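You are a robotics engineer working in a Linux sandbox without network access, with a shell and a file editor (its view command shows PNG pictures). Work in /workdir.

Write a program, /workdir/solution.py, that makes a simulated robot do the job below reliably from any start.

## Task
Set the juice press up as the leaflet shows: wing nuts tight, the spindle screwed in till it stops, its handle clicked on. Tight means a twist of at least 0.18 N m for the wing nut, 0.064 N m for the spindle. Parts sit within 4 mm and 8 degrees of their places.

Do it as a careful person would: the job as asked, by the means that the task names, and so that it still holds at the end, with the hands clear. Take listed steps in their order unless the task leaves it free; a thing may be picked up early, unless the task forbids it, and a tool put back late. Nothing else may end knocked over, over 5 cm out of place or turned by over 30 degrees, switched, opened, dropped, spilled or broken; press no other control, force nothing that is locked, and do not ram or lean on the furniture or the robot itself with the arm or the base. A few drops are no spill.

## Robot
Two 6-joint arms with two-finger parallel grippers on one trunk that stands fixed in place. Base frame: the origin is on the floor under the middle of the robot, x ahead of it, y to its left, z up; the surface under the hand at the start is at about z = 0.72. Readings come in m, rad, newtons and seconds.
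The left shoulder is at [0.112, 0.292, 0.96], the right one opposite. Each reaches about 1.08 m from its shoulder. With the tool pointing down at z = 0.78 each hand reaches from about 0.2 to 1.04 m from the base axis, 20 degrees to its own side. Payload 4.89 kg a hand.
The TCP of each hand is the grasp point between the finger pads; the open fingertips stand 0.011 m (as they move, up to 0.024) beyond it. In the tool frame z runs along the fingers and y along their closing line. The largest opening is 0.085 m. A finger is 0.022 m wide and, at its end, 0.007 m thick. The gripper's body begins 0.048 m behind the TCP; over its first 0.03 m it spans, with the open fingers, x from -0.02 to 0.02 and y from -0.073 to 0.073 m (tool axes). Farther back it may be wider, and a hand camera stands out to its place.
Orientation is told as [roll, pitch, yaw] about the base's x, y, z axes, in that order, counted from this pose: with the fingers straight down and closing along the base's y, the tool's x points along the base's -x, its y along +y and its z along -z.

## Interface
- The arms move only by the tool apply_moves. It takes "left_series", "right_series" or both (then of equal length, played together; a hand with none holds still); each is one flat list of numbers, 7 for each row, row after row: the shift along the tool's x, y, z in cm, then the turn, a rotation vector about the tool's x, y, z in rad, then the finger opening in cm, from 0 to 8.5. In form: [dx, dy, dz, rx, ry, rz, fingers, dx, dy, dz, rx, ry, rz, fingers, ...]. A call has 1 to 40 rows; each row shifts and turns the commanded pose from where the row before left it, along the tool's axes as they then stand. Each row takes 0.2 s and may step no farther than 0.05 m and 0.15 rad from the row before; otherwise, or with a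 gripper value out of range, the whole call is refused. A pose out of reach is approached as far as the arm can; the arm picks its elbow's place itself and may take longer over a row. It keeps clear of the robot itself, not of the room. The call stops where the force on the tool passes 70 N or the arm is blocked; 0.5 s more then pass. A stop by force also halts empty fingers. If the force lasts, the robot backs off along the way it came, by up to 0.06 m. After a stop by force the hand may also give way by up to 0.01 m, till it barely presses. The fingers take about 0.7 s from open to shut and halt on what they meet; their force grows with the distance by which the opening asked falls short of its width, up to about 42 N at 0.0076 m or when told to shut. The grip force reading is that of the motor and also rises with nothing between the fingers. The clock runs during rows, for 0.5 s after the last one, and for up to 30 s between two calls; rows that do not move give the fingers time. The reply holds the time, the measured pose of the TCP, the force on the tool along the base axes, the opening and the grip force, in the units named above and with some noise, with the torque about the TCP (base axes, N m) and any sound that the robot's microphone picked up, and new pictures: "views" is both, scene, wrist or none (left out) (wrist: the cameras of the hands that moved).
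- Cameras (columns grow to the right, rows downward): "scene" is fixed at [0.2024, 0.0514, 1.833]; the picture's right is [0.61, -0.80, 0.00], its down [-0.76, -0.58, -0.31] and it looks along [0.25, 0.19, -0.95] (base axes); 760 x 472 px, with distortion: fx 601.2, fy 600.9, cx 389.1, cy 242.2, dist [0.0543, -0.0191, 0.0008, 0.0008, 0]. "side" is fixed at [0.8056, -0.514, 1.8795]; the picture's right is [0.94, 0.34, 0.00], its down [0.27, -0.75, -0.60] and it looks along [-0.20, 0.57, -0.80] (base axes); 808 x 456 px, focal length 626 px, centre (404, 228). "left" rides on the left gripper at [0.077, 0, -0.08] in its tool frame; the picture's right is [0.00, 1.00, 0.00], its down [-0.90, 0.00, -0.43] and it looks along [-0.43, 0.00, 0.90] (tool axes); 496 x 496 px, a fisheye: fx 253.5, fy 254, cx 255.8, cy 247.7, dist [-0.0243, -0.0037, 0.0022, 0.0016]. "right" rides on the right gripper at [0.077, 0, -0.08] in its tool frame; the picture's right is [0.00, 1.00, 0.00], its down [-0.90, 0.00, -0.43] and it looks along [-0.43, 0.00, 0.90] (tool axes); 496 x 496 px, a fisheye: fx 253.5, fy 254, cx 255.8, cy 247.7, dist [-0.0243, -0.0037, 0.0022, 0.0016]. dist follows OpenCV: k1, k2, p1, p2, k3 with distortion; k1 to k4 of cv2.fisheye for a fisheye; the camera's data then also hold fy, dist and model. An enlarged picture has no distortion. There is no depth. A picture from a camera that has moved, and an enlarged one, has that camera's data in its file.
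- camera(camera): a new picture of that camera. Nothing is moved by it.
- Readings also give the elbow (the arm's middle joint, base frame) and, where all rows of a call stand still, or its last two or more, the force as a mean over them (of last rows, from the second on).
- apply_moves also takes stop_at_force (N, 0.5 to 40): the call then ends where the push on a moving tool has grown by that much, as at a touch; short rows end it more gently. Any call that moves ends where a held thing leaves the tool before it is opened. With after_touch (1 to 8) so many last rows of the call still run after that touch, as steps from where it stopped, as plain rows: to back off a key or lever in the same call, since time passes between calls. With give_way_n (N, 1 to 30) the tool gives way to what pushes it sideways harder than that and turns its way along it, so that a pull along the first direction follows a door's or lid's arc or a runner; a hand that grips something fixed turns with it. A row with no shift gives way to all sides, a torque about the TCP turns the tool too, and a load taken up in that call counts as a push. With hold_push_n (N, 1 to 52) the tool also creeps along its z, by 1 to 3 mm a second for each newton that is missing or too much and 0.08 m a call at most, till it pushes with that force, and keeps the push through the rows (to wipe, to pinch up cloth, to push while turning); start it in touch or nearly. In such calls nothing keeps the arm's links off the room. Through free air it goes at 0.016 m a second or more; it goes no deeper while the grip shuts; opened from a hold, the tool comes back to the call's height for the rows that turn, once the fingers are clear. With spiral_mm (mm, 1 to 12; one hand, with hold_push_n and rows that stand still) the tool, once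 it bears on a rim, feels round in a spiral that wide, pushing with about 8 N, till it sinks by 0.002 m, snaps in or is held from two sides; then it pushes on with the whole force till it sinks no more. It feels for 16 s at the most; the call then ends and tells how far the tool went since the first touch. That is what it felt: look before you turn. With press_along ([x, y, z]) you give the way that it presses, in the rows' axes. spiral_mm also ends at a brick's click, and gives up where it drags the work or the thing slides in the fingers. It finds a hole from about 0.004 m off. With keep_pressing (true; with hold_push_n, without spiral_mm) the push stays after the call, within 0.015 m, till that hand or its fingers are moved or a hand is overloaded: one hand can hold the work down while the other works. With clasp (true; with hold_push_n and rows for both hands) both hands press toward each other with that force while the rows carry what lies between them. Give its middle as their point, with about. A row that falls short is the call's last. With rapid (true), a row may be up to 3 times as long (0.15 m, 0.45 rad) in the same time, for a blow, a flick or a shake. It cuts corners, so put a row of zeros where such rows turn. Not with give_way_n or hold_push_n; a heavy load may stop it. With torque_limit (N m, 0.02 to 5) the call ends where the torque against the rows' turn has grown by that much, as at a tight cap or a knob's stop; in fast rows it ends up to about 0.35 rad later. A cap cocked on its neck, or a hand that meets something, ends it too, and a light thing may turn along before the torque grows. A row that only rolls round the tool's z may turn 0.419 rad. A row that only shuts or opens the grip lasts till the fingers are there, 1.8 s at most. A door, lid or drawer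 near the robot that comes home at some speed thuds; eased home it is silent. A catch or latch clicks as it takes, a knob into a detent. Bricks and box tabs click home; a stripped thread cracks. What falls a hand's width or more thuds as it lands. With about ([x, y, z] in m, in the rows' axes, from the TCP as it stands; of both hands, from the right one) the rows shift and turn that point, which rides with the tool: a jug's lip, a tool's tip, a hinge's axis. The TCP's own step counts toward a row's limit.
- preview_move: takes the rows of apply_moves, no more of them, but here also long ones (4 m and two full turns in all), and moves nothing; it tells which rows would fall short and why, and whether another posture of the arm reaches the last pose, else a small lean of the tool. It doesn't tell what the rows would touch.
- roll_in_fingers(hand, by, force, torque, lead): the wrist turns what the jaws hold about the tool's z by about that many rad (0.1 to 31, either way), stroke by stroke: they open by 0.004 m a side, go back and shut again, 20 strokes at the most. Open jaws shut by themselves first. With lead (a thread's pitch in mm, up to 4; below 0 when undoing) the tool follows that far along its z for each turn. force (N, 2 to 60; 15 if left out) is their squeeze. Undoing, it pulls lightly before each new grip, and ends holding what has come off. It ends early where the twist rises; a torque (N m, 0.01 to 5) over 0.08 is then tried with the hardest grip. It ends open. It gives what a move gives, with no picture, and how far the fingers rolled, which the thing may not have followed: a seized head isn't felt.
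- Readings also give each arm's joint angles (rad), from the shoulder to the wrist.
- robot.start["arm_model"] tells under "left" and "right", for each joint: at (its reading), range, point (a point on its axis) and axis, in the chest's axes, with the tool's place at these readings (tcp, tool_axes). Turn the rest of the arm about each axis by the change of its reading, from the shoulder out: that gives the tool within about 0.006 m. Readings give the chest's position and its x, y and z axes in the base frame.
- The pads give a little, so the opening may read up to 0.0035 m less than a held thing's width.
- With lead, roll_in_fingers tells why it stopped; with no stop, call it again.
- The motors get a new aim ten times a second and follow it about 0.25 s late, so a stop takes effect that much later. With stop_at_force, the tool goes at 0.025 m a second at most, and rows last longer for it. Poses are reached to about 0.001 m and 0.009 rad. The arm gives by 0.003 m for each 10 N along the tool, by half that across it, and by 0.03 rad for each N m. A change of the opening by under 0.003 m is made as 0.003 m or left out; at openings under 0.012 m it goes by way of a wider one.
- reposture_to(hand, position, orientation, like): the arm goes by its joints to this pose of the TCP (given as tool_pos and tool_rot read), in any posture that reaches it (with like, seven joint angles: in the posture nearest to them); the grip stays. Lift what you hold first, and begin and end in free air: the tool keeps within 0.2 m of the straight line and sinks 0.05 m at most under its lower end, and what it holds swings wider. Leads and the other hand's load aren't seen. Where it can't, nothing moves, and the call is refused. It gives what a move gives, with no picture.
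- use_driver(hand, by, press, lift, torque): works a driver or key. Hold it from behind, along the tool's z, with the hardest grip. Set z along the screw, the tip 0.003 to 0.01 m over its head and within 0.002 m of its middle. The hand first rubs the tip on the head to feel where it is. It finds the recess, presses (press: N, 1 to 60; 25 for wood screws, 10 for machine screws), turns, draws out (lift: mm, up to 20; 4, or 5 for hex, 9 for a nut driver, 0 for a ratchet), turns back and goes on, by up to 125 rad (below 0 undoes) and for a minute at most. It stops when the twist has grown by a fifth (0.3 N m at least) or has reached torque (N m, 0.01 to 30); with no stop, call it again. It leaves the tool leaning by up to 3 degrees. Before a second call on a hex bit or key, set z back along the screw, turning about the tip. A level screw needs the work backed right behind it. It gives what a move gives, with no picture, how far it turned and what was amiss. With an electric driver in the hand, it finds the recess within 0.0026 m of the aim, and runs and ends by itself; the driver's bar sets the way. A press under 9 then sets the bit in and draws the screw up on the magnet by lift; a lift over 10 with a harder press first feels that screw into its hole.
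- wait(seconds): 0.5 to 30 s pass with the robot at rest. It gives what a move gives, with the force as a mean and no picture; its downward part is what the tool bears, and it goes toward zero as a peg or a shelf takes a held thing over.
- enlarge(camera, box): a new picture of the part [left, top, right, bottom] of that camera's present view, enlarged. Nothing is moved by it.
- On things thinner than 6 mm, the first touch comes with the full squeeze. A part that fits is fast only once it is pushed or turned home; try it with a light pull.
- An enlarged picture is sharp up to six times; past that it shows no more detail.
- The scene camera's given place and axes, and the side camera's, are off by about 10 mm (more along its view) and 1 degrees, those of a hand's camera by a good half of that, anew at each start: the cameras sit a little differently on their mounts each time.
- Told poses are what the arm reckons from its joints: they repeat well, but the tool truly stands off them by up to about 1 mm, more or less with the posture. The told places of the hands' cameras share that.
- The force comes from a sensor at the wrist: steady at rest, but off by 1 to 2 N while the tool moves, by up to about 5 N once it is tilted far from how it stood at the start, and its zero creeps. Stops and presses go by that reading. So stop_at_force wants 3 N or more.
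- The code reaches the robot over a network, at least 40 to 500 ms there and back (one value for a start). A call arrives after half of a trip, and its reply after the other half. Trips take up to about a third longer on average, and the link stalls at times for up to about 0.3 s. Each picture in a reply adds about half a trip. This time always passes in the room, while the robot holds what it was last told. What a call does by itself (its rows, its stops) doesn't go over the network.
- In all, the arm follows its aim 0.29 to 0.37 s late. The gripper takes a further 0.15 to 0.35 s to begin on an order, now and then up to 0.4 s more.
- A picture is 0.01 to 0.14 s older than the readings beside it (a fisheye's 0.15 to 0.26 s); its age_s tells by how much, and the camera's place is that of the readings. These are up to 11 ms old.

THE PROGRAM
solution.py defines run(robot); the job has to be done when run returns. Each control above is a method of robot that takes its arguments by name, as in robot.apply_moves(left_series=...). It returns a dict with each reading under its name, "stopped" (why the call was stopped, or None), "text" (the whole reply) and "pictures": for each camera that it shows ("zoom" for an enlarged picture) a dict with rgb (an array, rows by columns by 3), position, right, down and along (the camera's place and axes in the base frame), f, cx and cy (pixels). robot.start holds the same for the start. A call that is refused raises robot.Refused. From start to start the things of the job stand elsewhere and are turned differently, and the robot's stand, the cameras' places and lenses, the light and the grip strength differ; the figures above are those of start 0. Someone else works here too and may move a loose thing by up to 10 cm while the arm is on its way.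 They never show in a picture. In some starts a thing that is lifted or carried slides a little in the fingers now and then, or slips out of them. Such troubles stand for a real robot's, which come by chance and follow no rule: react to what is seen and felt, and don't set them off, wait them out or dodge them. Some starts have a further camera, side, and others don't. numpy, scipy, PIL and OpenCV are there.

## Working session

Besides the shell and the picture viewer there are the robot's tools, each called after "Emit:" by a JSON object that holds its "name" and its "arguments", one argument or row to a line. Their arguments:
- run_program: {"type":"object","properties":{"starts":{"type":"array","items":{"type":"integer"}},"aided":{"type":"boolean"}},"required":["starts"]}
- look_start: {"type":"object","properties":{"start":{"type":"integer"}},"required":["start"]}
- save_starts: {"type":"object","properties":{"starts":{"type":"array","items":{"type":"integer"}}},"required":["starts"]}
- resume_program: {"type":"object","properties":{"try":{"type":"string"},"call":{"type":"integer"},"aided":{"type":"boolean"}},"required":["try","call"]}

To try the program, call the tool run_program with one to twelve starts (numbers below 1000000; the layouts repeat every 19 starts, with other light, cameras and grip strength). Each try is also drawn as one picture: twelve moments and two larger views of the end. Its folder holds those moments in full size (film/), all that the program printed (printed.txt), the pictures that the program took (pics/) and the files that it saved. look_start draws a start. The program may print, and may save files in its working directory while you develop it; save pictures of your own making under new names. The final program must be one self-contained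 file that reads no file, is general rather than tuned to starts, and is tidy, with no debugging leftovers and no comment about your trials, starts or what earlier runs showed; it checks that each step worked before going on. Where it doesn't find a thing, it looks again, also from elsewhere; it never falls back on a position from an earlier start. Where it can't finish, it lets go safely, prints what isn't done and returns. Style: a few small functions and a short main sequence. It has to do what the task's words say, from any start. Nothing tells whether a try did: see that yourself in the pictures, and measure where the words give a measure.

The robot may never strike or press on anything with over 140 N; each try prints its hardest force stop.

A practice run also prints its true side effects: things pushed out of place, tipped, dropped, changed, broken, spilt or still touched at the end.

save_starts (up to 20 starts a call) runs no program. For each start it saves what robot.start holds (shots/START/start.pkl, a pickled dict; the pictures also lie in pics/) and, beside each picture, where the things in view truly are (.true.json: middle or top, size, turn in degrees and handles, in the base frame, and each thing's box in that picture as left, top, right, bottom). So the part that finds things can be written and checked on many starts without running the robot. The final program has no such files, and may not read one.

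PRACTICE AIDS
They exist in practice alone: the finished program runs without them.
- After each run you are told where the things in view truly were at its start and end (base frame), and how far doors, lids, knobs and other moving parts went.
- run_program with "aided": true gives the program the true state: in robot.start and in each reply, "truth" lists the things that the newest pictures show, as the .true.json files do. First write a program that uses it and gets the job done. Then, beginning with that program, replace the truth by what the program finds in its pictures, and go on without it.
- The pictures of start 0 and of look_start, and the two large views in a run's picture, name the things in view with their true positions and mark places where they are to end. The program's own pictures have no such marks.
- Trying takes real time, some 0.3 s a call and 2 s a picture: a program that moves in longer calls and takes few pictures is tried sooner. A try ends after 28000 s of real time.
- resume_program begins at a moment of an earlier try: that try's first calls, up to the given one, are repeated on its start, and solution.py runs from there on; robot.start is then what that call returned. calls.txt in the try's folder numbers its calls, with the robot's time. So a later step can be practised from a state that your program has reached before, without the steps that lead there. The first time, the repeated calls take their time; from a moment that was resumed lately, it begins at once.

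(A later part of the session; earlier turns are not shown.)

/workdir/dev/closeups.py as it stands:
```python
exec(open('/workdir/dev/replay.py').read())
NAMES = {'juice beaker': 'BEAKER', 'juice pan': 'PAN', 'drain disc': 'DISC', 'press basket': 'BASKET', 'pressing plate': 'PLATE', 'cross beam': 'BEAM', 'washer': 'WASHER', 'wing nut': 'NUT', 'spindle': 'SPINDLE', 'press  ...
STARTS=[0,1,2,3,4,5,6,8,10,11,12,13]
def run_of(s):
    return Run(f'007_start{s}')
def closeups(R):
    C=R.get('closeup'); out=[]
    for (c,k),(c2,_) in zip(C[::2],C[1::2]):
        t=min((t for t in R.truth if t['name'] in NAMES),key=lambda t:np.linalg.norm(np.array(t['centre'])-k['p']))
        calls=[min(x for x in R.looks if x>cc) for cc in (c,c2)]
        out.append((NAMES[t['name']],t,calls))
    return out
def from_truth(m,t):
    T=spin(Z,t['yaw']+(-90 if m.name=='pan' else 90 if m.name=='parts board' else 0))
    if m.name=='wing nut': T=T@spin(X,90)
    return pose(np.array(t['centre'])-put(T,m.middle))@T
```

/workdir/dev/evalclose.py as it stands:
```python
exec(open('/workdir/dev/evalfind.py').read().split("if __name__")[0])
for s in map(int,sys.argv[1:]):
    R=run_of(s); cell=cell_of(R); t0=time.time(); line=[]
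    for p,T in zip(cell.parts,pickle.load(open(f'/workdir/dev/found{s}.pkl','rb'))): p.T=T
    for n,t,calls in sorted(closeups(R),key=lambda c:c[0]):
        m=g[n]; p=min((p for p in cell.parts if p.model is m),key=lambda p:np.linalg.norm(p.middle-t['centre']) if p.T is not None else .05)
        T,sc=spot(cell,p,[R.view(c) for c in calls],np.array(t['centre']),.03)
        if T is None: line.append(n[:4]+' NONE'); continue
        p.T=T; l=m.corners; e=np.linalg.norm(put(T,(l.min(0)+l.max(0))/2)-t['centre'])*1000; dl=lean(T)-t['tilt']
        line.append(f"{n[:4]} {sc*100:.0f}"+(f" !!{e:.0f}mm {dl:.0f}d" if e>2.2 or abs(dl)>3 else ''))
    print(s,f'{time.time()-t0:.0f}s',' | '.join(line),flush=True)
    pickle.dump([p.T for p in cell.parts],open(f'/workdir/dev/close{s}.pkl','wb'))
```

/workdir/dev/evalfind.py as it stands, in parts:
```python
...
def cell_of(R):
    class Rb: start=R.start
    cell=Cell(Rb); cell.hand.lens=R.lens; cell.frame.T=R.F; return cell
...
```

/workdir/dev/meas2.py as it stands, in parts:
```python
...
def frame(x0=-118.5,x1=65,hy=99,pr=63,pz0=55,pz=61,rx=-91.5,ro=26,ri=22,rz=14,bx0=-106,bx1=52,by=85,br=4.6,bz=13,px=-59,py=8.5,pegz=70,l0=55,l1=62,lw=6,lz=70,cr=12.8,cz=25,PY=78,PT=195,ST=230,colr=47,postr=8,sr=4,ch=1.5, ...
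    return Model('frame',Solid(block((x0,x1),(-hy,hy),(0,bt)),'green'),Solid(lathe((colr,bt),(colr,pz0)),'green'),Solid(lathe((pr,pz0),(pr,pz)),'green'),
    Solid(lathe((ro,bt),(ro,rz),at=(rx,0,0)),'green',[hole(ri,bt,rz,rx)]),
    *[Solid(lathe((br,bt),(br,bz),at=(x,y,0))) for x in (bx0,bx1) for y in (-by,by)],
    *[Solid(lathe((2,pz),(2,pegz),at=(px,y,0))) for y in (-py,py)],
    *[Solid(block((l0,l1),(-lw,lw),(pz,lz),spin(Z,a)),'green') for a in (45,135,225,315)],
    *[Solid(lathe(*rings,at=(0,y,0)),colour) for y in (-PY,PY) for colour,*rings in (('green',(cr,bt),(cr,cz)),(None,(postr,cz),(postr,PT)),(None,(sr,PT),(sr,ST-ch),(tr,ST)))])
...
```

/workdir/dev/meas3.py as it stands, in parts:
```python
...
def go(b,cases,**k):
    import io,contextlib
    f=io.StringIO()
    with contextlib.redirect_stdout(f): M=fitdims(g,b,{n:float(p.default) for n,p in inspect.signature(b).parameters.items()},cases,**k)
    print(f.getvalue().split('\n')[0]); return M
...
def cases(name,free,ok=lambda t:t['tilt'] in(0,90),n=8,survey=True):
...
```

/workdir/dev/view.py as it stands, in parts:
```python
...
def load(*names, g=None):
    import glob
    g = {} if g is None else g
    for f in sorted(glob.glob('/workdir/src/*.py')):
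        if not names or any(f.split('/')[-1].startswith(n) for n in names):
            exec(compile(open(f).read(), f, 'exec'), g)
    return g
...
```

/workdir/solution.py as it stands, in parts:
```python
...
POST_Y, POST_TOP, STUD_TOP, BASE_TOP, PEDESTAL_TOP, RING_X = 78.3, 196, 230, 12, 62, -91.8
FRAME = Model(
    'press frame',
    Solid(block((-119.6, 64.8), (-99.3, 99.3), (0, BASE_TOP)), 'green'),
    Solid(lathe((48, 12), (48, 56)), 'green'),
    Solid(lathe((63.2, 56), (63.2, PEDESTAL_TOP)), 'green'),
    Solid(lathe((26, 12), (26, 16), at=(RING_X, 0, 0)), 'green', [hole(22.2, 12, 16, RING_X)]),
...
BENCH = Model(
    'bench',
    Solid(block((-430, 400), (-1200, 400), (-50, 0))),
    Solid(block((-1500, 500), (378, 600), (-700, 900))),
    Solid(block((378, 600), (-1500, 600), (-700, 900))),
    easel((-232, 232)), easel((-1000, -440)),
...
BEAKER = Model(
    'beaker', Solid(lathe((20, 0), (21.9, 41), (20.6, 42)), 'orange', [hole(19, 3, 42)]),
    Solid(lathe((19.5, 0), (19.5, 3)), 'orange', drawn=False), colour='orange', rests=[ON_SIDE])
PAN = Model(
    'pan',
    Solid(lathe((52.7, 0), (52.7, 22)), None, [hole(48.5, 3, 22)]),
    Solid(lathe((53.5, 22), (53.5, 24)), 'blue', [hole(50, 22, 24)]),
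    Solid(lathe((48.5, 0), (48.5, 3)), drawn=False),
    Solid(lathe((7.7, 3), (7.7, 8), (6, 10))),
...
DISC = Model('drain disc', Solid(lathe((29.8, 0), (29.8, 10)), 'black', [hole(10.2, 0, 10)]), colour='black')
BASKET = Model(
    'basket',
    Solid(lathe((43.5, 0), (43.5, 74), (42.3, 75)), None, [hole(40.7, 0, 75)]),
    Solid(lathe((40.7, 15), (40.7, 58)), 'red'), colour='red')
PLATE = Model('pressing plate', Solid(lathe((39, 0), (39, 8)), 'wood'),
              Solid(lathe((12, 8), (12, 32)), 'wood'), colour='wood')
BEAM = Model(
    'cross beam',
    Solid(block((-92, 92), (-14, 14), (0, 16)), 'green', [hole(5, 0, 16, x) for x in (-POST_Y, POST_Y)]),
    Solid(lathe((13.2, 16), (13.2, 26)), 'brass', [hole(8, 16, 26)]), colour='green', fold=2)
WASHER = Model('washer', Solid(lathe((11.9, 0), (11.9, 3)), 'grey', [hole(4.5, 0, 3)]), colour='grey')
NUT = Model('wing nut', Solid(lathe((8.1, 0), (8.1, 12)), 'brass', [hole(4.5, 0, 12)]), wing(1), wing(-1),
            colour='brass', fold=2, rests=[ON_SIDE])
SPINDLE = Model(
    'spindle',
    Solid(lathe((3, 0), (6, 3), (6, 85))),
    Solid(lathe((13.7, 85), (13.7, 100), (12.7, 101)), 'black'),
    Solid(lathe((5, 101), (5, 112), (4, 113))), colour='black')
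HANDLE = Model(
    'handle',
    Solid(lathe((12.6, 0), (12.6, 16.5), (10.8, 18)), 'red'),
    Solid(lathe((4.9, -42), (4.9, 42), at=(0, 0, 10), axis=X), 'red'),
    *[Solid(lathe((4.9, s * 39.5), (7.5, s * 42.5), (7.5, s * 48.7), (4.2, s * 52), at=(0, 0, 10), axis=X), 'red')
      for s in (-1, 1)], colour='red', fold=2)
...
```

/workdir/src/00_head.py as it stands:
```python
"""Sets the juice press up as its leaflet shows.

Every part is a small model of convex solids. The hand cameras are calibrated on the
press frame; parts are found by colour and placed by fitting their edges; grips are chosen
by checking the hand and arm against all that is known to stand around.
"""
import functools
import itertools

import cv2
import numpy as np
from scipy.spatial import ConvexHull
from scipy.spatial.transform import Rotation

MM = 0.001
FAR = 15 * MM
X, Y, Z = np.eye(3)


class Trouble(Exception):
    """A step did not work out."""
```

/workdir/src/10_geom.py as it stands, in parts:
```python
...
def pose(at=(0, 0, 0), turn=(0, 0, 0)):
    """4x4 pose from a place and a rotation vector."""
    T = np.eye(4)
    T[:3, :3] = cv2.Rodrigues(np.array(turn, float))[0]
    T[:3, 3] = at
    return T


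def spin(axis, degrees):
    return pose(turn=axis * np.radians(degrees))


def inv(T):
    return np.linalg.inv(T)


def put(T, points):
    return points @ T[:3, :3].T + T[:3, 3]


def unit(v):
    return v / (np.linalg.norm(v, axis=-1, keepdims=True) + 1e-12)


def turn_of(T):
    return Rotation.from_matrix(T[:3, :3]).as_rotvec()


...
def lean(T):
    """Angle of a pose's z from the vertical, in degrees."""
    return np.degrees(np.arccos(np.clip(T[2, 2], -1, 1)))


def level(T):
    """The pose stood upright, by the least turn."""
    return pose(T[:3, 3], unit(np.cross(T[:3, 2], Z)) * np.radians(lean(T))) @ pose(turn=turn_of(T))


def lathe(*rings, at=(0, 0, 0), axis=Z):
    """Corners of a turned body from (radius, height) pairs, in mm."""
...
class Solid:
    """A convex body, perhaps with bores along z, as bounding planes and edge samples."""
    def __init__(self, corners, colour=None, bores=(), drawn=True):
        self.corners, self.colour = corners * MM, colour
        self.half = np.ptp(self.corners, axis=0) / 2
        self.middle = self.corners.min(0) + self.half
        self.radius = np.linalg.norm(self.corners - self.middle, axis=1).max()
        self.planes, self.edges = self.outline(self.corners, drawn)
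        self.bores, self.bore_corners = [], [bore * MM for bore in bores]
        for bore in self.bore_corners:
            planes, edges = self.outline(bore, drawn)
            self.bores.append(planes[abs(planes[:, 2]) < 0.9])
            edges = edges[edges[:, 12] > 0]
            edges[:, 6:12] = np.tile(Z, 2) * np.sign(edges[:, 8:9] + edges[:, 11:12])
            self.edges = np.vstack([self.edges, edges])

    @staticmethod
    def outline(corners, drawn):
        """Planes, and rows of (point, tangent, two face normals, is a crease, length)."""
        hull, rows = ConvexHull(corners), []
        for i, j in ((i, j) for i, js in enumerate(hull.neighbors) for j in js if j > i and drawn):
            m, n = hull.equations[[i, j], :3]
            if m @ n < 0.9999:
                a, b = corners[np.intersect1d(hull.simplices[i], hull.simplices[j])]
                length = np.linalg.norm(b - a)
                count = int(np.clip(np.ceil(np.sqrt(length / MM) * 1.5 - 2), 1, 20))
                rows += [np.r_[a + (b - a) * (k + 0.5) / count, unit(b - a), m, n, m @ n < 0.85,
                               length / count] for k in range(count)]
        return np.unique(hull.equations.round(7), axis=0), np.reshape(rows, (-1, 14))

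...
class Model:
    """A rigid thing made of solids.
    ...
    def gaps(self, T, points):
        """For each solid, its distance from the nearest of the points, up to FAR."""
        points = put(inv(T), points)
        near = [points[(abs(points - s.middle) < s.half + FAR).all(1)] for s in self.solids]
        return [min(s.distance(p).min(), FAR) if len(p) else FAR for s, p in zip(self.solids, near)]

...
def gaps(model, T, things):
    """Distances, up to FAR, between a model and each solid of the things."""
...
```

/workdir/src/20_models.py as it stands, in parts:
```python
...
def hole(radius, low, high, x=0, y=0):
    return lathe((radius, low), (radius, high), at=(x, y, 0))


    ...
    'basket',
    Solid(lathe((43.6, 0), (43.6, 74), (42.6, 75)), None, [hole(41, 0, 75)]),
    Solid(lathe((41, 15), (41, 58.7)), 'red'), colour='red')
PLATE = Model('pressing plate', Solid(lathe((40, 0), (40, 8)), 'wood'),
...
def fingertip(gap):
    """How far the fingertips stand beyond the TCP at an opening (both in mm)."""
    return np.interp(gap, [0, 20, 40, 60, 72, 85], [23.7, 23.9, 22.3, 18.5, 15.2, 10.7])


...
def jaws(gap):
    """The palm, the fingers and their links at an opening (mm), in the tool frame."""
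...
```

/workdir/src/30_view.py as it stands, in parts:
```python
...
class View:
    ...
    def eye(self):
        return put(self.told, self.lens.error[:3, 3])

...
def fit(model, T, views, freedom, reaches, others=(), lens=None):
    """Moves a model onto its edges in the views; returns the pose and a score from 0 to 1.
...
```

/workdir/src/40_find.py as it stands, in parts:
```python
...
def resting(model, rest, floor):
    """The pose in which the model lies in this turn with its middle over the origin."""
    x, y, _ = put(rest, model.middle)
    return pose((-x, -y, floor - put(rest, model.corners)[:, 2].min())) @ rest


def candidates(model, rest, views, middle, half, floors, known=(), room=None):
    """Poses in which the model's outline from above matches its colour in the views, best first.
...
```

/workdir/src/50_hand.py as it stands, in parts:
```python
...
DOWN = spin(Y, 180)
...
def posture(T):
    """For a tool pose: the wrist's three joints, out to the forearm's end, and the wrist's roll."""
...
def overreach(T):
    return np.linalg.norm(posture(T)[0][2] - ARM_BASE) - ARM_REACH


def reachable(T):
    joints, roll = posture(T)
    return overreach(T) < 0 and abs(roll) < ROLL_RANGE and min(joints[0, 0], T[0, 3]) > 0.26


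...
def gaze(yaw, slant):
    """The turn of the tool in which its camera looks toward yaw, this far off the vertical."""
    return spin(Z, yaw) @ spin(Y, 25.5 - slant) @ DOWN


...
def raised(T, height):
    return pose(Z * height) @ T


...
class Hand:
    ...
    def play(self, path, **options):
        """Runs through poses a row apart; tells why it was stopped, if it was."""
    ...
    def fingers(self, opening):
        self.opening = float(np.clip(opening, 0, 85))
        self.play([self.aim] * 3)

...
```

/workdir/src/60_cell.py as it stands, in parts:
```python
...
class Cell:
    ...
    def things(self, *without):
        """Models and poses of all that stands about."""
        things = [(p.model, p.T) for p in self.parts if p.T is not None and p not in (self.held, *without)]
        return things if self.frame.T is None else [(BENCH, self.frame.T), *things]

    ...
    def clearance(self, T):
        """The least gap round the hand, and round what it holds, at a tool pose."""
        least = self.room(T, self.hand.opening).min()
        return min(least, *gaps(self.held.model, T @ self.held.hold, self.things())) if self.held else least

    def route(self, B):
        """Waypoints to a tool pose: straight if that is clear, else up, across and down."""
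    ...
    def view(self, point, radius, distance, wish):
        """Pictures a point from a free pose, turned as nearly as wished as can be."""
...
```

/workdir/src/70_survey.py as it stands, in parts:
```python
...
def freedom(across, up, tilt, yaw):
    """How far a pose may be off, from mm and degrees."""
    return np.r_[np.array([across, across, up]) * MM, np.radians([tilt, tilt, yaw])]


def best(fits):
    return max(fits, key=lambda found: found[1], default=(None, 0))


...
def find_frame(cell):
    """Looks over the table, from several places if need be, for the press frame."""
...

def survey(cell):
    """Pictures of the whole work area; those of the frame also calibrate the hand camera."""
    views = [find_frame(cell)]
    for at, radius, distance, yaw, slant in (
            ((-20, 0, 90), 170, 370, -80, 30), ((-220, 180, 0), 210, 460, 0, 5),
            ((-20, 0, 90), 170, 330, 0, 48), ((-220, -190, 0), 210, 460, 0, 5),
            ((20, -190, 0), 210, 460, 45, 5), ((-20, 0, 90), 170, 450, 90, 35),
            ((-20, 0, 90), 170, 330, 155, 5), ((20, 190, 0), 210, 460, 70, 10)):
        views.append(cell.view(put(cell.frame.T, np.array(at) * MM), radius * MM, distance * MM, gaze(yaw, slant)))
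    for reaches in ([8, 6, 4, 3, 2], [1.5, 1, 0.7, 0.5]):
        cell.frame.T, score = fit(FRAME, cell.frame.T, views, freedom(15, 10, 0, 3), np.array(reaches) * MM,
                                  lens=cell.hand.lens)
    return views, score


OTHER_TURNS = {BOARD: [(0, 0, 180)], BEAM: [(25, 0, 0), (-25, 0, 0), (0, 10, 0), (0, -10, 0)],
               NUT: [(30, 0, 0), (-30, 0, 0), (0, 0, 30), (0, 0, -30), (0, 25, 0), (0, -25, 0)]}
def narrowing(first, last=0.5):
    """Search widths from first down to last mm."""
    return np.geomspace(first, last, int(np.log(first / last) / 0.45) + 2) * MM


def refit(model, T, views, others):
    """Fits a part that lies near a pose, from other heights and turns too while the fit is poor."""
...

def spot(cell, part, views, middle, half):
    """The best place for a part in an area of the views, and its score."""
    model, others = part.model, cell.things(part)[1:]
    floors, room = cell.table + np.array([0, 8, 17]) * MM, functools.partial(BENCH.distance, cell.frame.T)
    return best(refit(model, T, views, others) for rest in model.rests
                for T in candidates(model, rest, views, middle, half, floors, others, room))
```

View /workdir/pics/m.png

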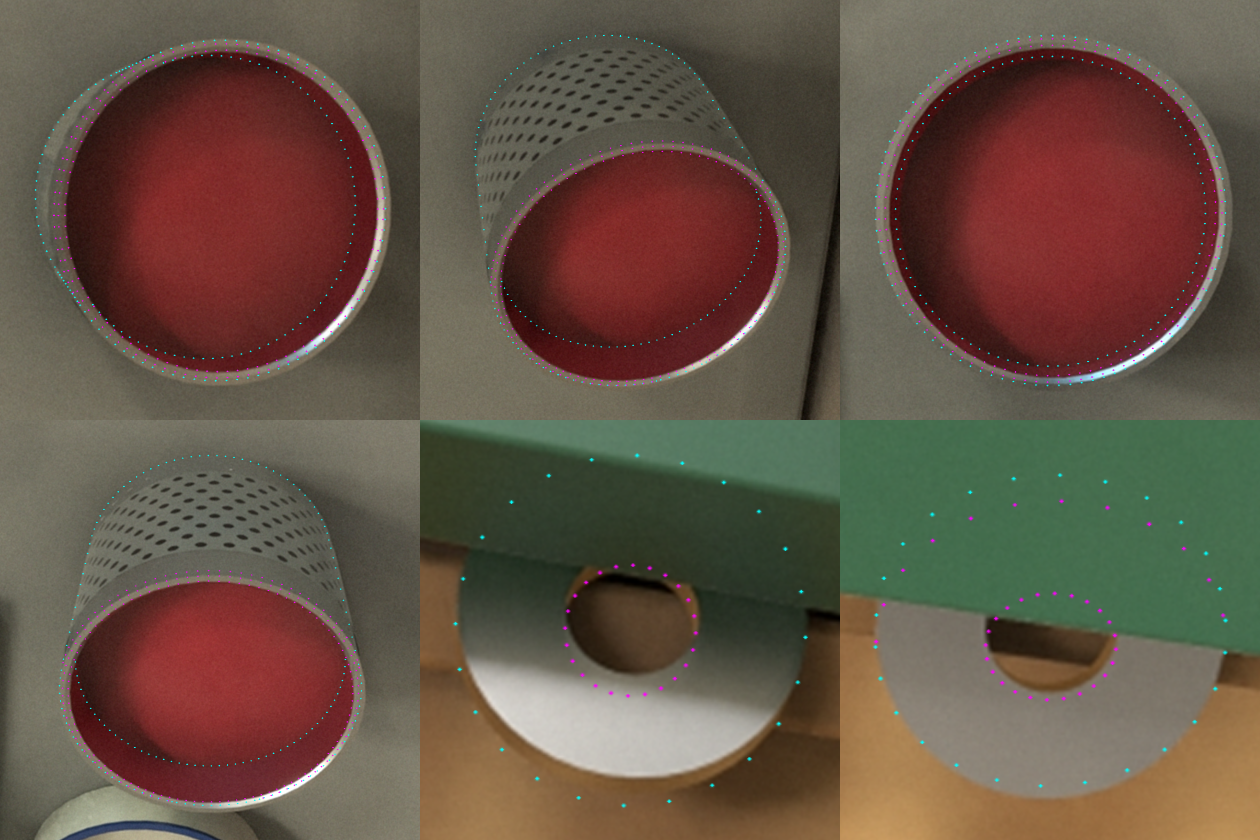

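```bash
cd /workdir && cat > /tmp/t.py <<'EOF'
exec(open('/workdir/dev/meas3.py').read().split("if __name__")[0])
def basket(r=43.5,z1=74.3,ri=40.8,zi=74.3,rb=43.5): return Model('basket',Solid(lathe((rb,0),(r,z1)),None,[hole(ri,0,zi)]),Solid(lathe((ri,15),(ri,58.7)),'red',drawn=False))
go(basket,cases('BASKET',rnd,survey=False),reaches=(.001,.0006,.0004,.0003,.0003))
EOF
python /tmp/t.py; python - <<'EOF'
p='/workdir/src/20_models.py'; s=open(p).read()
s=s.replace('''    Solid(lathe((43.6, 0), (43.6, 74), (42.6, 75)), None, [hole(41, 0, 75)]),
    Solid(lathe((41, 15), (41, 58.7)), 'red'), colour='red')''','''    Solid(lathe((43.6, 0), (43.6, 74.6)), None, [hole(40.9, 0, 74.6)]),
    Solid(lathe((40.9, 15), (40.9, 58.7)), 'red', drawn=False), colour='red')''')
open(p,'w').write(s)
EOF
export OMP_NUM_THREADS=1 OPENBLAS_NUM_THREADS=1; (python dev/evalclose.py 0 1 2 5 8 10 & python dev/evalclose.py 3 4 6 11 12 13; wait) | cut -d'|' -f1 | tr '\n' ';'
```

```text
basket [0.4, 0.4, 0.41, 0.44, 0.43, 0.42] {'r': '43.24±0.02', 'z1': '74.65±0.06', 'ri': '41.08±0.02', 'zi': '74.30±0.05', 'rb': '43.95±0.05'}
0 6s BASK 54 !!5mm 2d ;3 7s BASK 50 !!5mm 1d ;1 5s BASK 51 !!5mm 1d ;4 5s BASK 56 ;2 5s BASK 47 ;6 5s BASK 47 !!7mm 2d ;5 5s BASK 47 !!5mm 1d ;11 6s BASK 48 !!6mm 1d ;8 6s BASK 49 !!5mm 1d ;12 5s BASK 54 ;10 5s BASK 52 !!5mm 2d ;13 5s BASK 52 ;
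```

```bash
cd /workdir && python - <<'EOF'
p='/workdir/src/20_models.py'; s=open(p).read()
s=s.replace('''    Solid(lathe((43.6, 0), (43.6, 74.6)), None, [hole(40.9, 0, 74.6)]),
    Solid(lathe((40.9, 15), (40.9, 58.7)), 'red', drawn=False), colour='red')''','''    Solid(lathe((43.6, 0), (43.6, 74.4)), None, [hole(41.05, 0, 74.4)], drawn=False),
    Solid(lathe((43.7, 0), (43.7, 0.3))), Solid(lathe((41, 0), (41, 58.7)), 'red', drawn=False), colour='red')''')
open(p,'w').write(s)
p='/workdir/src/10_geom.py'; s=open(p).read()
s=s.replace("planes, edges = self.outline(bore, drawn)","planes, edges = self.outline(bore)").replace("def outline(corners, drawn):","def outline(corners, drawn=True):")
open(p,'w').write(s)
EOF
export OMP_NUM_THREADS=1 OPENBLAS_NUM_THREADS=1; (python dev/evalclose.py 0 1 2 5 8 10 & python dev/evalclose.py 3 4 6 11 12 13; wait) | cut -d'|' -f1 | tr '\n' ';'
```

```text
0 6s BASK 73 !!3mm 5d ;3 6s BASK 71 ;1 4s BASK 70 ;4 5s BASK 64 ;2 5s BASK 59 !!2mm 3d ;6 5s BASK 53 !!3mm 3d ;5 4s BASK 69 ;11 6s BASK 68 ;8 6s BASK 74 ;12 5s BASK 73 ;10 4s BASK 73 ;13 5s BASK 66 !!3mm 5d ;
```

```bash
cd /workdir && python - <<'EOF'
p='/workdir/src/70_survey.py'; s=open(p).read()
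a=s.index("def spot(")
s=s[:a]+'''def steadied(cell, part, T, score, views):
    """A fitted pose, stood level on the table or the board if the views allow that."""
    floor = min(cell.table, cell.table + 8 * MM, key=lambda z: abs(T[2, 3] - z))
    if lean(T) > 7 or abs(T[2, 3] - floor) > 4 * MM:
        return T, score
    top = pose(2 * part.model.middle)
    flat = level(T @ top) @ inv(top)
    flat, merit = fit(part.model, raised(flat, floor - flat[2, 3]), views, freedom(3, 0.5, 0, 3), narrowing(1.3), cell.things(part)[1:])
    return (flat, score) if merit > 0.8 * score else (T, score)


def spot(cell, part, views, middle, half):
    """The best place for a part in an area of the views, and its score."""
    model, others = part.model, cell.things(part)[1:]
    floors, room = cell.table + np.array([0, 8, 17]) * MM, functools.partial(BENCH.distance, cell.frame.T)
    T, score = best(refit(model, T, views, others) for rest in model.rests
                    for T in candidates(model, rest, views, middle, half, floors, others, room))
    return steadied(cell, part, T, score, views) if score > 0.2 else (None, 0)


'''
open(p,'w').write(s)
EOF
sed -i 's/e>2.2 or abs(dl)>3/e>1.6 or abs(dl)>2/' dev/evalclose.py
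export OMP_NUM_THREADS=1 OPENBLAS_NUM_THREADS=1; (python dev/evalclose.py 0 1 2 5 8 10 & python dev/evalclose.py 3 4 6 11 12 13; wait) | sed -E 's/[A-Z]+ [0-9]+( \| |$)//g'
```

```text
0 6s NUT 79 !!2mm 2d | SPIN 73 !!2mm 0d | WASH 83 !!2mm 1d | WASH 85 !!2mm 0d
3 7s BEAK 64 !!2mm 0d | DISC 67 !!2mm 0d | WASH NONE
1 5s 
4 5s WASH 78 !!3mm -17d | WASH 73 !!3mm -19d
2 5s 
6 5s WASH NONE
5 5s HAND 62 !!2mm 0d | 
11 6s BEAM 58 !!2mm -1d | NUT 75 !!2mm 1d | 
8 7s 
12 5s 
10 5s 
13 5s 
```

```bash
cd /workdir && python - <<'EOF'
p='/workdir/src/70_survey.py'; s=open(p).read()
a=s.index("def survey("); b=s.index("OTHER_TURNS")
s=s[:a]+'''def scan(cell):
    """Pictures of the whole work area, from many sides."""
    return [cell.view(put(cell.frame.T, np.array(at) * MM), radius * MM, distance * MM, gaze(yaw, slant))
            for at, radius, distance, yaw, slant in (
                ((-20, 0, 90), 190, 370, -80, 30), ((-200, 180, 0), 240, 460, 0, 5),
                ((-20, 0, 90), 170, 330, 0, 48), ((-200, -190, 0), 240, 460, 0, 5),
                ((0, -230, 0), 240, 460, 45, 5), ((-20, 0, 90), 200, 450, 90, 35),
                ((-20, 0, 90), 190, 330, 155, 5), ((20, 190, 0), 240, 460, 70, 10))]


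def survey(cell):
    """Finds the frame, calibrates the hand camera on it, and notes where the parts lie."""
    views = [find_frame(cell), *scan(cell)]
    for reaches in (narrowing(8, 2), narrowing(1.5)):
        cell.frame.T, score = fit(FRAME, cell.frame.T, views, freedom(15, 10, 0, 3), reaches, lens=cell.hand.lens)
    if score < 0.35:
        raise Trouble('the hand camera could not be calibrated')
    for part in cell.parts[1:]:
        T, score = spot(cell, part, views[1:], put(cell.frame.T, -0.11 * X), 0.38)
        part.T = T if score > 0.35 else None


'''+s[b:]
s+='''def recheck(cell, part, views, least=0.45):
    """Refits a part near where it was; False if the newest view does not show it there."""
    others = cell.things(part)[1:]
    T, score = refit(part.model, part.T, views, others)
    if score < 0.58:
        T, score = best([(T, score), spot(cell, part, views, part.middle, 0.015)])
    if score < least or fit(part.model, T, views[-1:], freedom(0.3, 0.3, 0.3, 0.3), [0.7 * MM], others)[1] < least:
        return False
    part.T = steadied(cell, part, T, score, views)[0]
    return True


def close_look(cell, part, slant=0):
    heading = np.degrees(np.arctan2(-cell.hand.T[0, 1], cell.hand.T[1, 1]))
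    return cell.view(part.middle, part.model.radius + 0.04, 0.27 + part.model.radius / 2, gaze(heading, slant))


def wide_looks(cell, near):
    """Ever wider areas to search, each as (views, middle, half its width)."""
    if near is not None:
        near = np.r_[near[:2], cell.table]
        yield [cell.view(near, 0.19, 0.42, gaze(0, slant)) for slant in (0, 25)], near, 0.15
    for _ in range(2):
        yield scan(cell), put(cell.frame.T, -0.11 * X), 0.38


def search(cell, part):
    """Looks for a part round where it was last, then everywhere; returns close views of it."""
    near, part.T = None if part.T is None else part.middle, None
    for views, middle, half in wide_looks(cell, near):
        part.T = spot(cell, part, views, middle, half)[0]
        if part.T is not None:
            views = [close_look(cell, part, slant) for slant in (30, 0)]
            if recheck(cell, part, views):
                return views
            part.T = None
    raise Trouble(f'the {part.model.name} was not found')


'''
open(p,'w').write(s)
p='/workdir/src/60_cell.py'; s=open(p).read()
s=s.replace("least = self.room(T, self.hand.opening).min()","least = self.room(T, self.hand.gap).min()")
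open(p,'w').write(s)
p='/workdir/src/50_hand.py'; s=open(p).read()
s=s.replace("self.play([self.aim] * 3)","self.play([self.aim] * 2)")
open(p,'w').write(s)
EOF
cat > src/80_grips.py <<'EOF'
# ---------------------------------------------------------------- choosing grips

Grip = collections.namedtuple('Grip', 'T width opening cost')
ROUND, HALVES = [spin(Z, a) for a in range(0, 360, 15)], [np.eye(4), spin(Z, 180)]
TILTS = (0, 12, -12, 24, -24, 35, -35, 45, -45)


def grips(frames, width, bites, tilts=TILTS, spare=14, cost=0):
    """Grips that close along the y of some frames in a part; the tips go a bite (mm) past them."""
    return [Grip(frame @ DOWN @ spin(Y, tilt) @ pose(Z * (bite - fingertip(width)) * MM), width, width + spare,
                 cost + abs(tilt) / 20 + 0.5 * rank)
            for frame in frames for tilt in tilts for rank, bite in enumerate(bites)]


def around(turns, x=0, y=0, z=0):
    """Frames at a point (mm), turned about the part's axis, and turned round if it is off that axis."""
    return [turn @ pose(np.array([x, y, z]) * MM) @ half for turn in turns for half in (HALVES if x or y else HALVES[:1])]


ACROSS = [spin(Z, 90), spin(Z, -90)]
GRIPS = {
    BEAKER: grips(around(ROUND, z=28), 44, (10, 5)),
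    PAN: grips(around(ROUND, y=52.6, z=16), 4, (9, 4), spare=16),
    DISC: grips(around(ROUND, z=5), 60, (3.2, 0.5), spare=12),
    BASKET: grips(around(ROUND, y=42.3, z=68), 2.6, (7, 3), spare=16),
    PLATE: grips(around(ROUND, z=21), 24, (10, 5)),
    BEAM: [grip for x in (0, 15, 30, 45) for grip in grips(around(HALVES, x=x, z=8), 28, (5, 2, -1), cost=x / 15)],
    WASHER: grips(around(ROUND, z=1.6), 24, (3.4, 1), TILTS[:5], spare=12),
    NUT: grips(around(ACROSS, z=14), 37.6, (7, 4, 2), (0, *range(-55, -30, 5), *range(35, 60, 5), *range(-135, -60, 15), *range(75, 150, 15)), spare=10),
    SPINDLE: grips(around(ROUND, z=93), 28, (9,), (0,)),
    HANDLE: grips(around(HALVES, z=9), 26, (7, 4)),
}


def way_in(T):
    """The most upright direction in the plane of the pads."""
    return unit(Z - T[2, 1] * T[:3, 1])


def backed(T, distance):
    return pose(way_in(T) * distance) @ T


def tightness(cell, part, T, shut, opening):
    """A cost for how hemmed in the hand is on its way to a tool pose; inf if it does not fit."""
    if lean(T @ DOWN) > 57 or not reachable(T) or not reachable(backed(T, HOVER)):
        return np.inf
    cost = 30 * max(overreach(T) + 0.02, 0) + max(abs(posture(T)[1]) - 2.4, 0)
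    for distance, gap in ((0, shut), (4 * MM, opening), (20 * MM, opening), (40 * MM, opening), (HOVER, opening)):
        room = cell.room(backed(T, distance), gap, part)
        if room.min() < 0.6 * MM:
            return np.inf
        cost += (np.clip(1 - room / (7 * MM), 0, 1) ** 2).sum() * (distance > 0)
    return cost


HOVER, LET_GO = 0.06, 6


def plan(cell, part, goals, options):
    """The cheapest (grip, goal) with room for the hand both where the part lies and at the goal."""
    if min(gaps(part.model, raised(part.T, h * MM), cell.things(part)).min() for h in (8, 18, 30)) < -2.5 * MM:
        return None
    choice, least, known, roll = None, np.inf, {}, posture(cell.hand.aim)[1]
    for base, grip in sorted(((grip.cost + abs(posture(part.T @ grip.T)[1] - roll) / 4, grip) for grip in options),
                             key=lambda item: item[0]):
        if base >= least:
            break
        pick = part.T @ grip.T
        base += tightness(cell, part, pick, grip.width, grip.opening)
        if base >= least or gaps(jaws(round(grip.opening)), grip.T, [(part.model, np.eye(4))]).min() < MM:
            continue
        for extra, goal in goals:
            place = goal @ grip.T
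            cost, key = base + extra + abs(posture(place)[1] - posture(pick)[1]) / 4, (place.round(4) + 0).tobytes()
            if cost < least and key not in known:
                known[key] = tightness(cell, part, place, grip.width, grip.width + LET_GO)
            if cost < least and cost + known[key] < least:
                choice, least = (grip, goal), cost + known[key]
    return choice


def free_places(cell, part, rest):
    """Poses, with costs, in which a part can be put down on the bare table for a while."""
    model, F = part.model, cell.frame.T
    spots = put(F, np.array([(x, y, 0.004) for x in np.arange(-0.37, 0.1, 0.02) for y in np.arange(-0.32, 0.3, 0.02)]))
    room = np.min([(Model('', *m.solids[1:]) if m is BENCH else m).distance(T, spots) for m, T in cell.things(part)], axis=0)
    room = np.minimum(room, spots[:, 0] - F[0, 3] + 0.43) - model.radius
    cost = 3 * np.linalg.norm(spots - part.middle, axis=1) + 20 * np.maximum(0.07 - room, 0) + np.where(room < 0.015, np.inf, 0)
    places = []
    while len(places) < 60 and np.isfinite(cost.min()):
        x, y, _ = spots[cost.argmin()]
        if cell.room(pose((x, y, cell.table + 0.06)) @ DOWN, 60, part).min() > 0:
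            places += [(cost.min(), pose((x, y, 0)) @ resting(model, turn @ rest, cell.table)) for turn in ROUND[::2]]
        cost[np.linalg.norm(spots[:, :2] - (x, y), axis=1) < 0.07] = np.inf
    return places


EOF
sed -i 's/^import functools/import collections\nimport functools/' src/00_head.py
cat > src/90_steps.py <<'EOF'
# ---------------------------------------------------------------- handling parts

Step = collections.namedtuple('Step', 'model on at turns entry finish', defaults=[None])


def place_of(cell, step):
    """The pose in which a step's part belongs, over the part that it sits on."""
    x, y, z = np.array(step.at) * MM
    support = next(part for part in cell.parts if part.model is step.on)
    return support, pose((*put(support.T, np.array([x, y, 0]))[:2], cell.table + z), turn_of(cell.frame.T))


def next_move(cell, part, goals, options):
    """A grip and a goal for the part, else a grip and a place on the way; None if it is hemmed in."""
    choice = goals and plan(cell, part, goals, options)
    if choice:
        return *choice, True
    for rest in part.model.rests:
        choice = plan(cell, part, free_places(cell, part, rest), GRIPS[part.model])
        if choice:
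            return *choice, False


EOF
cat > dev/evalplan.py <<'EOF'
exec(open('/workdir/dev/evalfind.py').read().split("if __name__")[0])
STEPS=[Step(BEAKER,FRAME,(RING_X,0,12),ROUND,4),Step(PAN,FRAME,(0,0,62),ROUND[:1],9),Step(DISC,PAN,(0,0,65),ROUND,21),Step(BASKET,PAN,(0,0,65),ROUND,21),Step(PLATE,BASKET,(0,0,123.7),ROUND,16),Step(BEAM,FRAME,(0,0,196),ACROSS,34),
 *[Step(WASHER,FRAME,(0,y,215),ROUND,18) for y in(-POST_Y,POST_Y)],*[Step(NUT,FRAME,(0,y,215.2),ROUND,15) for y in(-POST_Y,POST_Y)],Step(SPINDLE,BEAM,(0,0,222),ROUND,0),Step(HANDLE,SPINDLE,(0,0,255),ACROSS,14)]
for s in map(int,sys.argv[1:]):
    R=run_of(s); cell=cell_of(R); line=[]; t00=time.time()
    for p,T in zip(cell.parts,pickle.load(open(f'/workdir/dev/close{s}.pkl','rb'))): p.T=T
    cell.hand.aim=pose((.5,.2,1.1))@DOWN; cell.hand.gap=40
    def move(part,goals,opts,depth=0):
        for i in range(4):
            c=next_move(cell,part,goals,opts)
            if not c:
                for o in sorted([o for o in cell.parts[2:] if o is not part and not o.seated and o.T is not None],key=lambda o:gaps(o.model,o.T,[(part.model,part.T)]).min())[:1]:
                    if depth==0: line.append('BLOCK'); move(o,None,None,1); break
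                else: return
                if depth: line.append('FAIL'); return
                continue
            grip,goal,final=c; A=part.T@grip.T; B=goal@grip.T
            try:
                cell.hand.gap=grip.opening; w=cell.route(backed(A,HOVER)); cell.hand.aim=raised(A,.04); cell.held=part; part.hold=inv(grip.T); cell.hand.gap=grip.width
                w=cell.route(raised(B,.045))
            except Trouble as e: line.append('NOROUTE')
            cell.held=None; cell.hand.aim=backed(B,HOVER); part.T=goal
            if lean(A@DOWN)>3 or not final: line.append(f"{part.model.name.split()[-1][:4]} {lean(A@DOWN):.0f}>{lean(B@DOWN):.0f}{'' if final else '*'}")
            if final or depth: return True
        line.append('FAIL '+part.model.name)
    for st in STEPS:
        ps=[p for p in cell.parts if p.model is st.model and not p.seated and p.T is not None]
        if not ps: line.append('none'); continue
        p=ps[0]; sup,G=place_of(cell,st); t0=time.time()
        opts=[g_ for g_ in GRIPS[st.model] if st.model not in(NUT,) or lean(g_.T@DOWN)<1]
        move(p,[(0,G@t) for t in st.turns],opts); p.seated=True
        if st.model is SPINDLE: p.T=raised(p.T,-.067)
        if time.time()-t0>4: line.append(f'({st.model.name[-4:]} {time.time()-t0:.0f}s)')
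    print(s,f'{time.time()-t00:.0f}s',' | '.join(line),flush=True)
EOF
export OMP_NUM_THREADS=1 OPENBLAS_NUM_THREADS=1; (python dev/evalplan.py 0 1 2 5 8 10 & python dev/evalplan.py 3 4 6 11 12 13; wait)
```

```text
3 12s plat 12>12 | beam 9>0 | none | nut 14>15* | nut 15>15* | nut 15>15* | nut 15>15* | FAIL wing nut | BLOCK | spin 0>0* | BLOCK | spin 0>0* | BLOCK | spin 0>0* | BLOCK | spin 0>0* | FAIL wing nut
0 16s pan 12>12 | plat 24>24 | nut 16>15* | nut 15>15* | nut 15>15* | nut 15>15* | FAIL wing nut | BLOCK | spin 0>0* | nut 2>0* | nut 15>15* | nut 15>15* | FAIL wing nut
4 16s beak 12>12 | pan 12>12 | beam 26>0 | wash 7>0 | wash 7>0 | nut 15>15* | nut 15>15* | nut 15>15* | nut 15>15* | FAIL wing nut | nut 16>15* | nut 15>15* | nut 15>15* | nut 15>15* | FAIL wing nut | NOROUTE | hand 20>12
1 15s BLOCK | spin 0>0* | BLOCK | spin 0>0* | BLOCK | spin 0>0* | BLOCK | spin 0>0* | FAIL cross beam | (beam 6s) | nut 34>55* | nut 19>15* | nut 15>15* | nut 15>15* | nut 15>15* | FAIL wing nut
6 11s BLOCK | beam 1>0* | bask 24>24 | BLOCK | beam 0>0* | BLOCK | beam 0>0* | BLOCK | beam 0>0* | BLOCK | beam 0>0* | FAIL pressing plate | none | BLOCK | spin 0>0* | BLOCK | spin 0>0* | BLOCK | spin 0>0* | BLOCK | spin 0>0* | FAIL wing nut | BLOCK | spin 0>0* | BLOCK | spin 0>0* | BLOCK | spin 0>0* | BLOCK | spin 0>0* | FAIL wing nut
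2 17s beak 24>24 | BLOCK | beam 0>0* | (disc 4s) | plat 24>24 | BLOCK | spin 0>0* | BLOCK | spin 0>0* | BLOCK | spin 0>0* | BLOCK | spin 0>0* | FAIL wing nut | BLOCK | spin 0>0* | BLOCK | spin 0>0* | BLOCK | spin 0>0* | BLOCK | spin 0>0* | FAIL wing nut | ( nut 5s)
11 13s plat 35>35 | beam 4>12 | nut 16>15* | nut 15>15* | nut 15>15* | nut 15>15* | FAIL wing nut | BLOCK | spin 0>0* | BLOCK | spin 0>0* | BLOCK | spin 0>0* | BLOCK | spin 0>0* | FAIL wing nut | hand 31>24
5 17s plat 35>35 | BLOCK | spin 0>0* | BLOCK | spin 0>0* | BLOCK | spin 0>0* | BLOCK | spin 0>0* | FAIL cross beam | (beam 5s) | nut 15>15* | nut 15>15* | nut 15>15* | nut 15>15* | FAIL wing nut | BLOCK | spin 0>0* | BLOCK | spin 0>0* | BLOCK | spin 0>0* | BLOCK | spin 0>0* | FAIL wing nut
12 16s beak 12>12 | plat 24>24 | beam 17>24 | nut 16>15* | nut 15>15* | nut 15>15* | nut 15>15* | FAIL wing nut | nut 15>15* | nut 15>15* | nut 15>15* | nut 15>15* | FAIL wing nut
8 11s beak 12>12 | BLOCK | spin 0>0* | BLOCK | spin 0>0* | BLOCK | spin 0>0* | BLOCK | spin 0>0* | FAIL wing nut | BLOCK | spin 0>0* | BLOCK | spin 0>0* | BLOCK | spin 0>0* | BLOCK | spin 0>0* | FAIL wing nut | hand 12>12
13 15s disc 8>0 | plat 24>24 | beam 12>12 | nut 0>0* | nut 15>15* | nut 15>15* | nut 15>15* | FAIL wing nut | ( nut 4s) | BLOCK | spin 0>0* | BLOCK | spin 0>0* | BLOCK | spin 0>0* | BLOCK | spin 0>0* | FAIL wing nut | hand 24>24
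10 12s beak 24>24 | pan 12>12 | plat 12>12 | BLOCK | BLOCK | BLOCK | BLOCK | FAIL cross beam | wash 12>12 | BLOCK | BLOCK | BLOCK | BLOCK | FAIL wing nut | nut 33>55* | BLOCK | BLOCK | BLOCK | BLOCK | FAIL spindle
```

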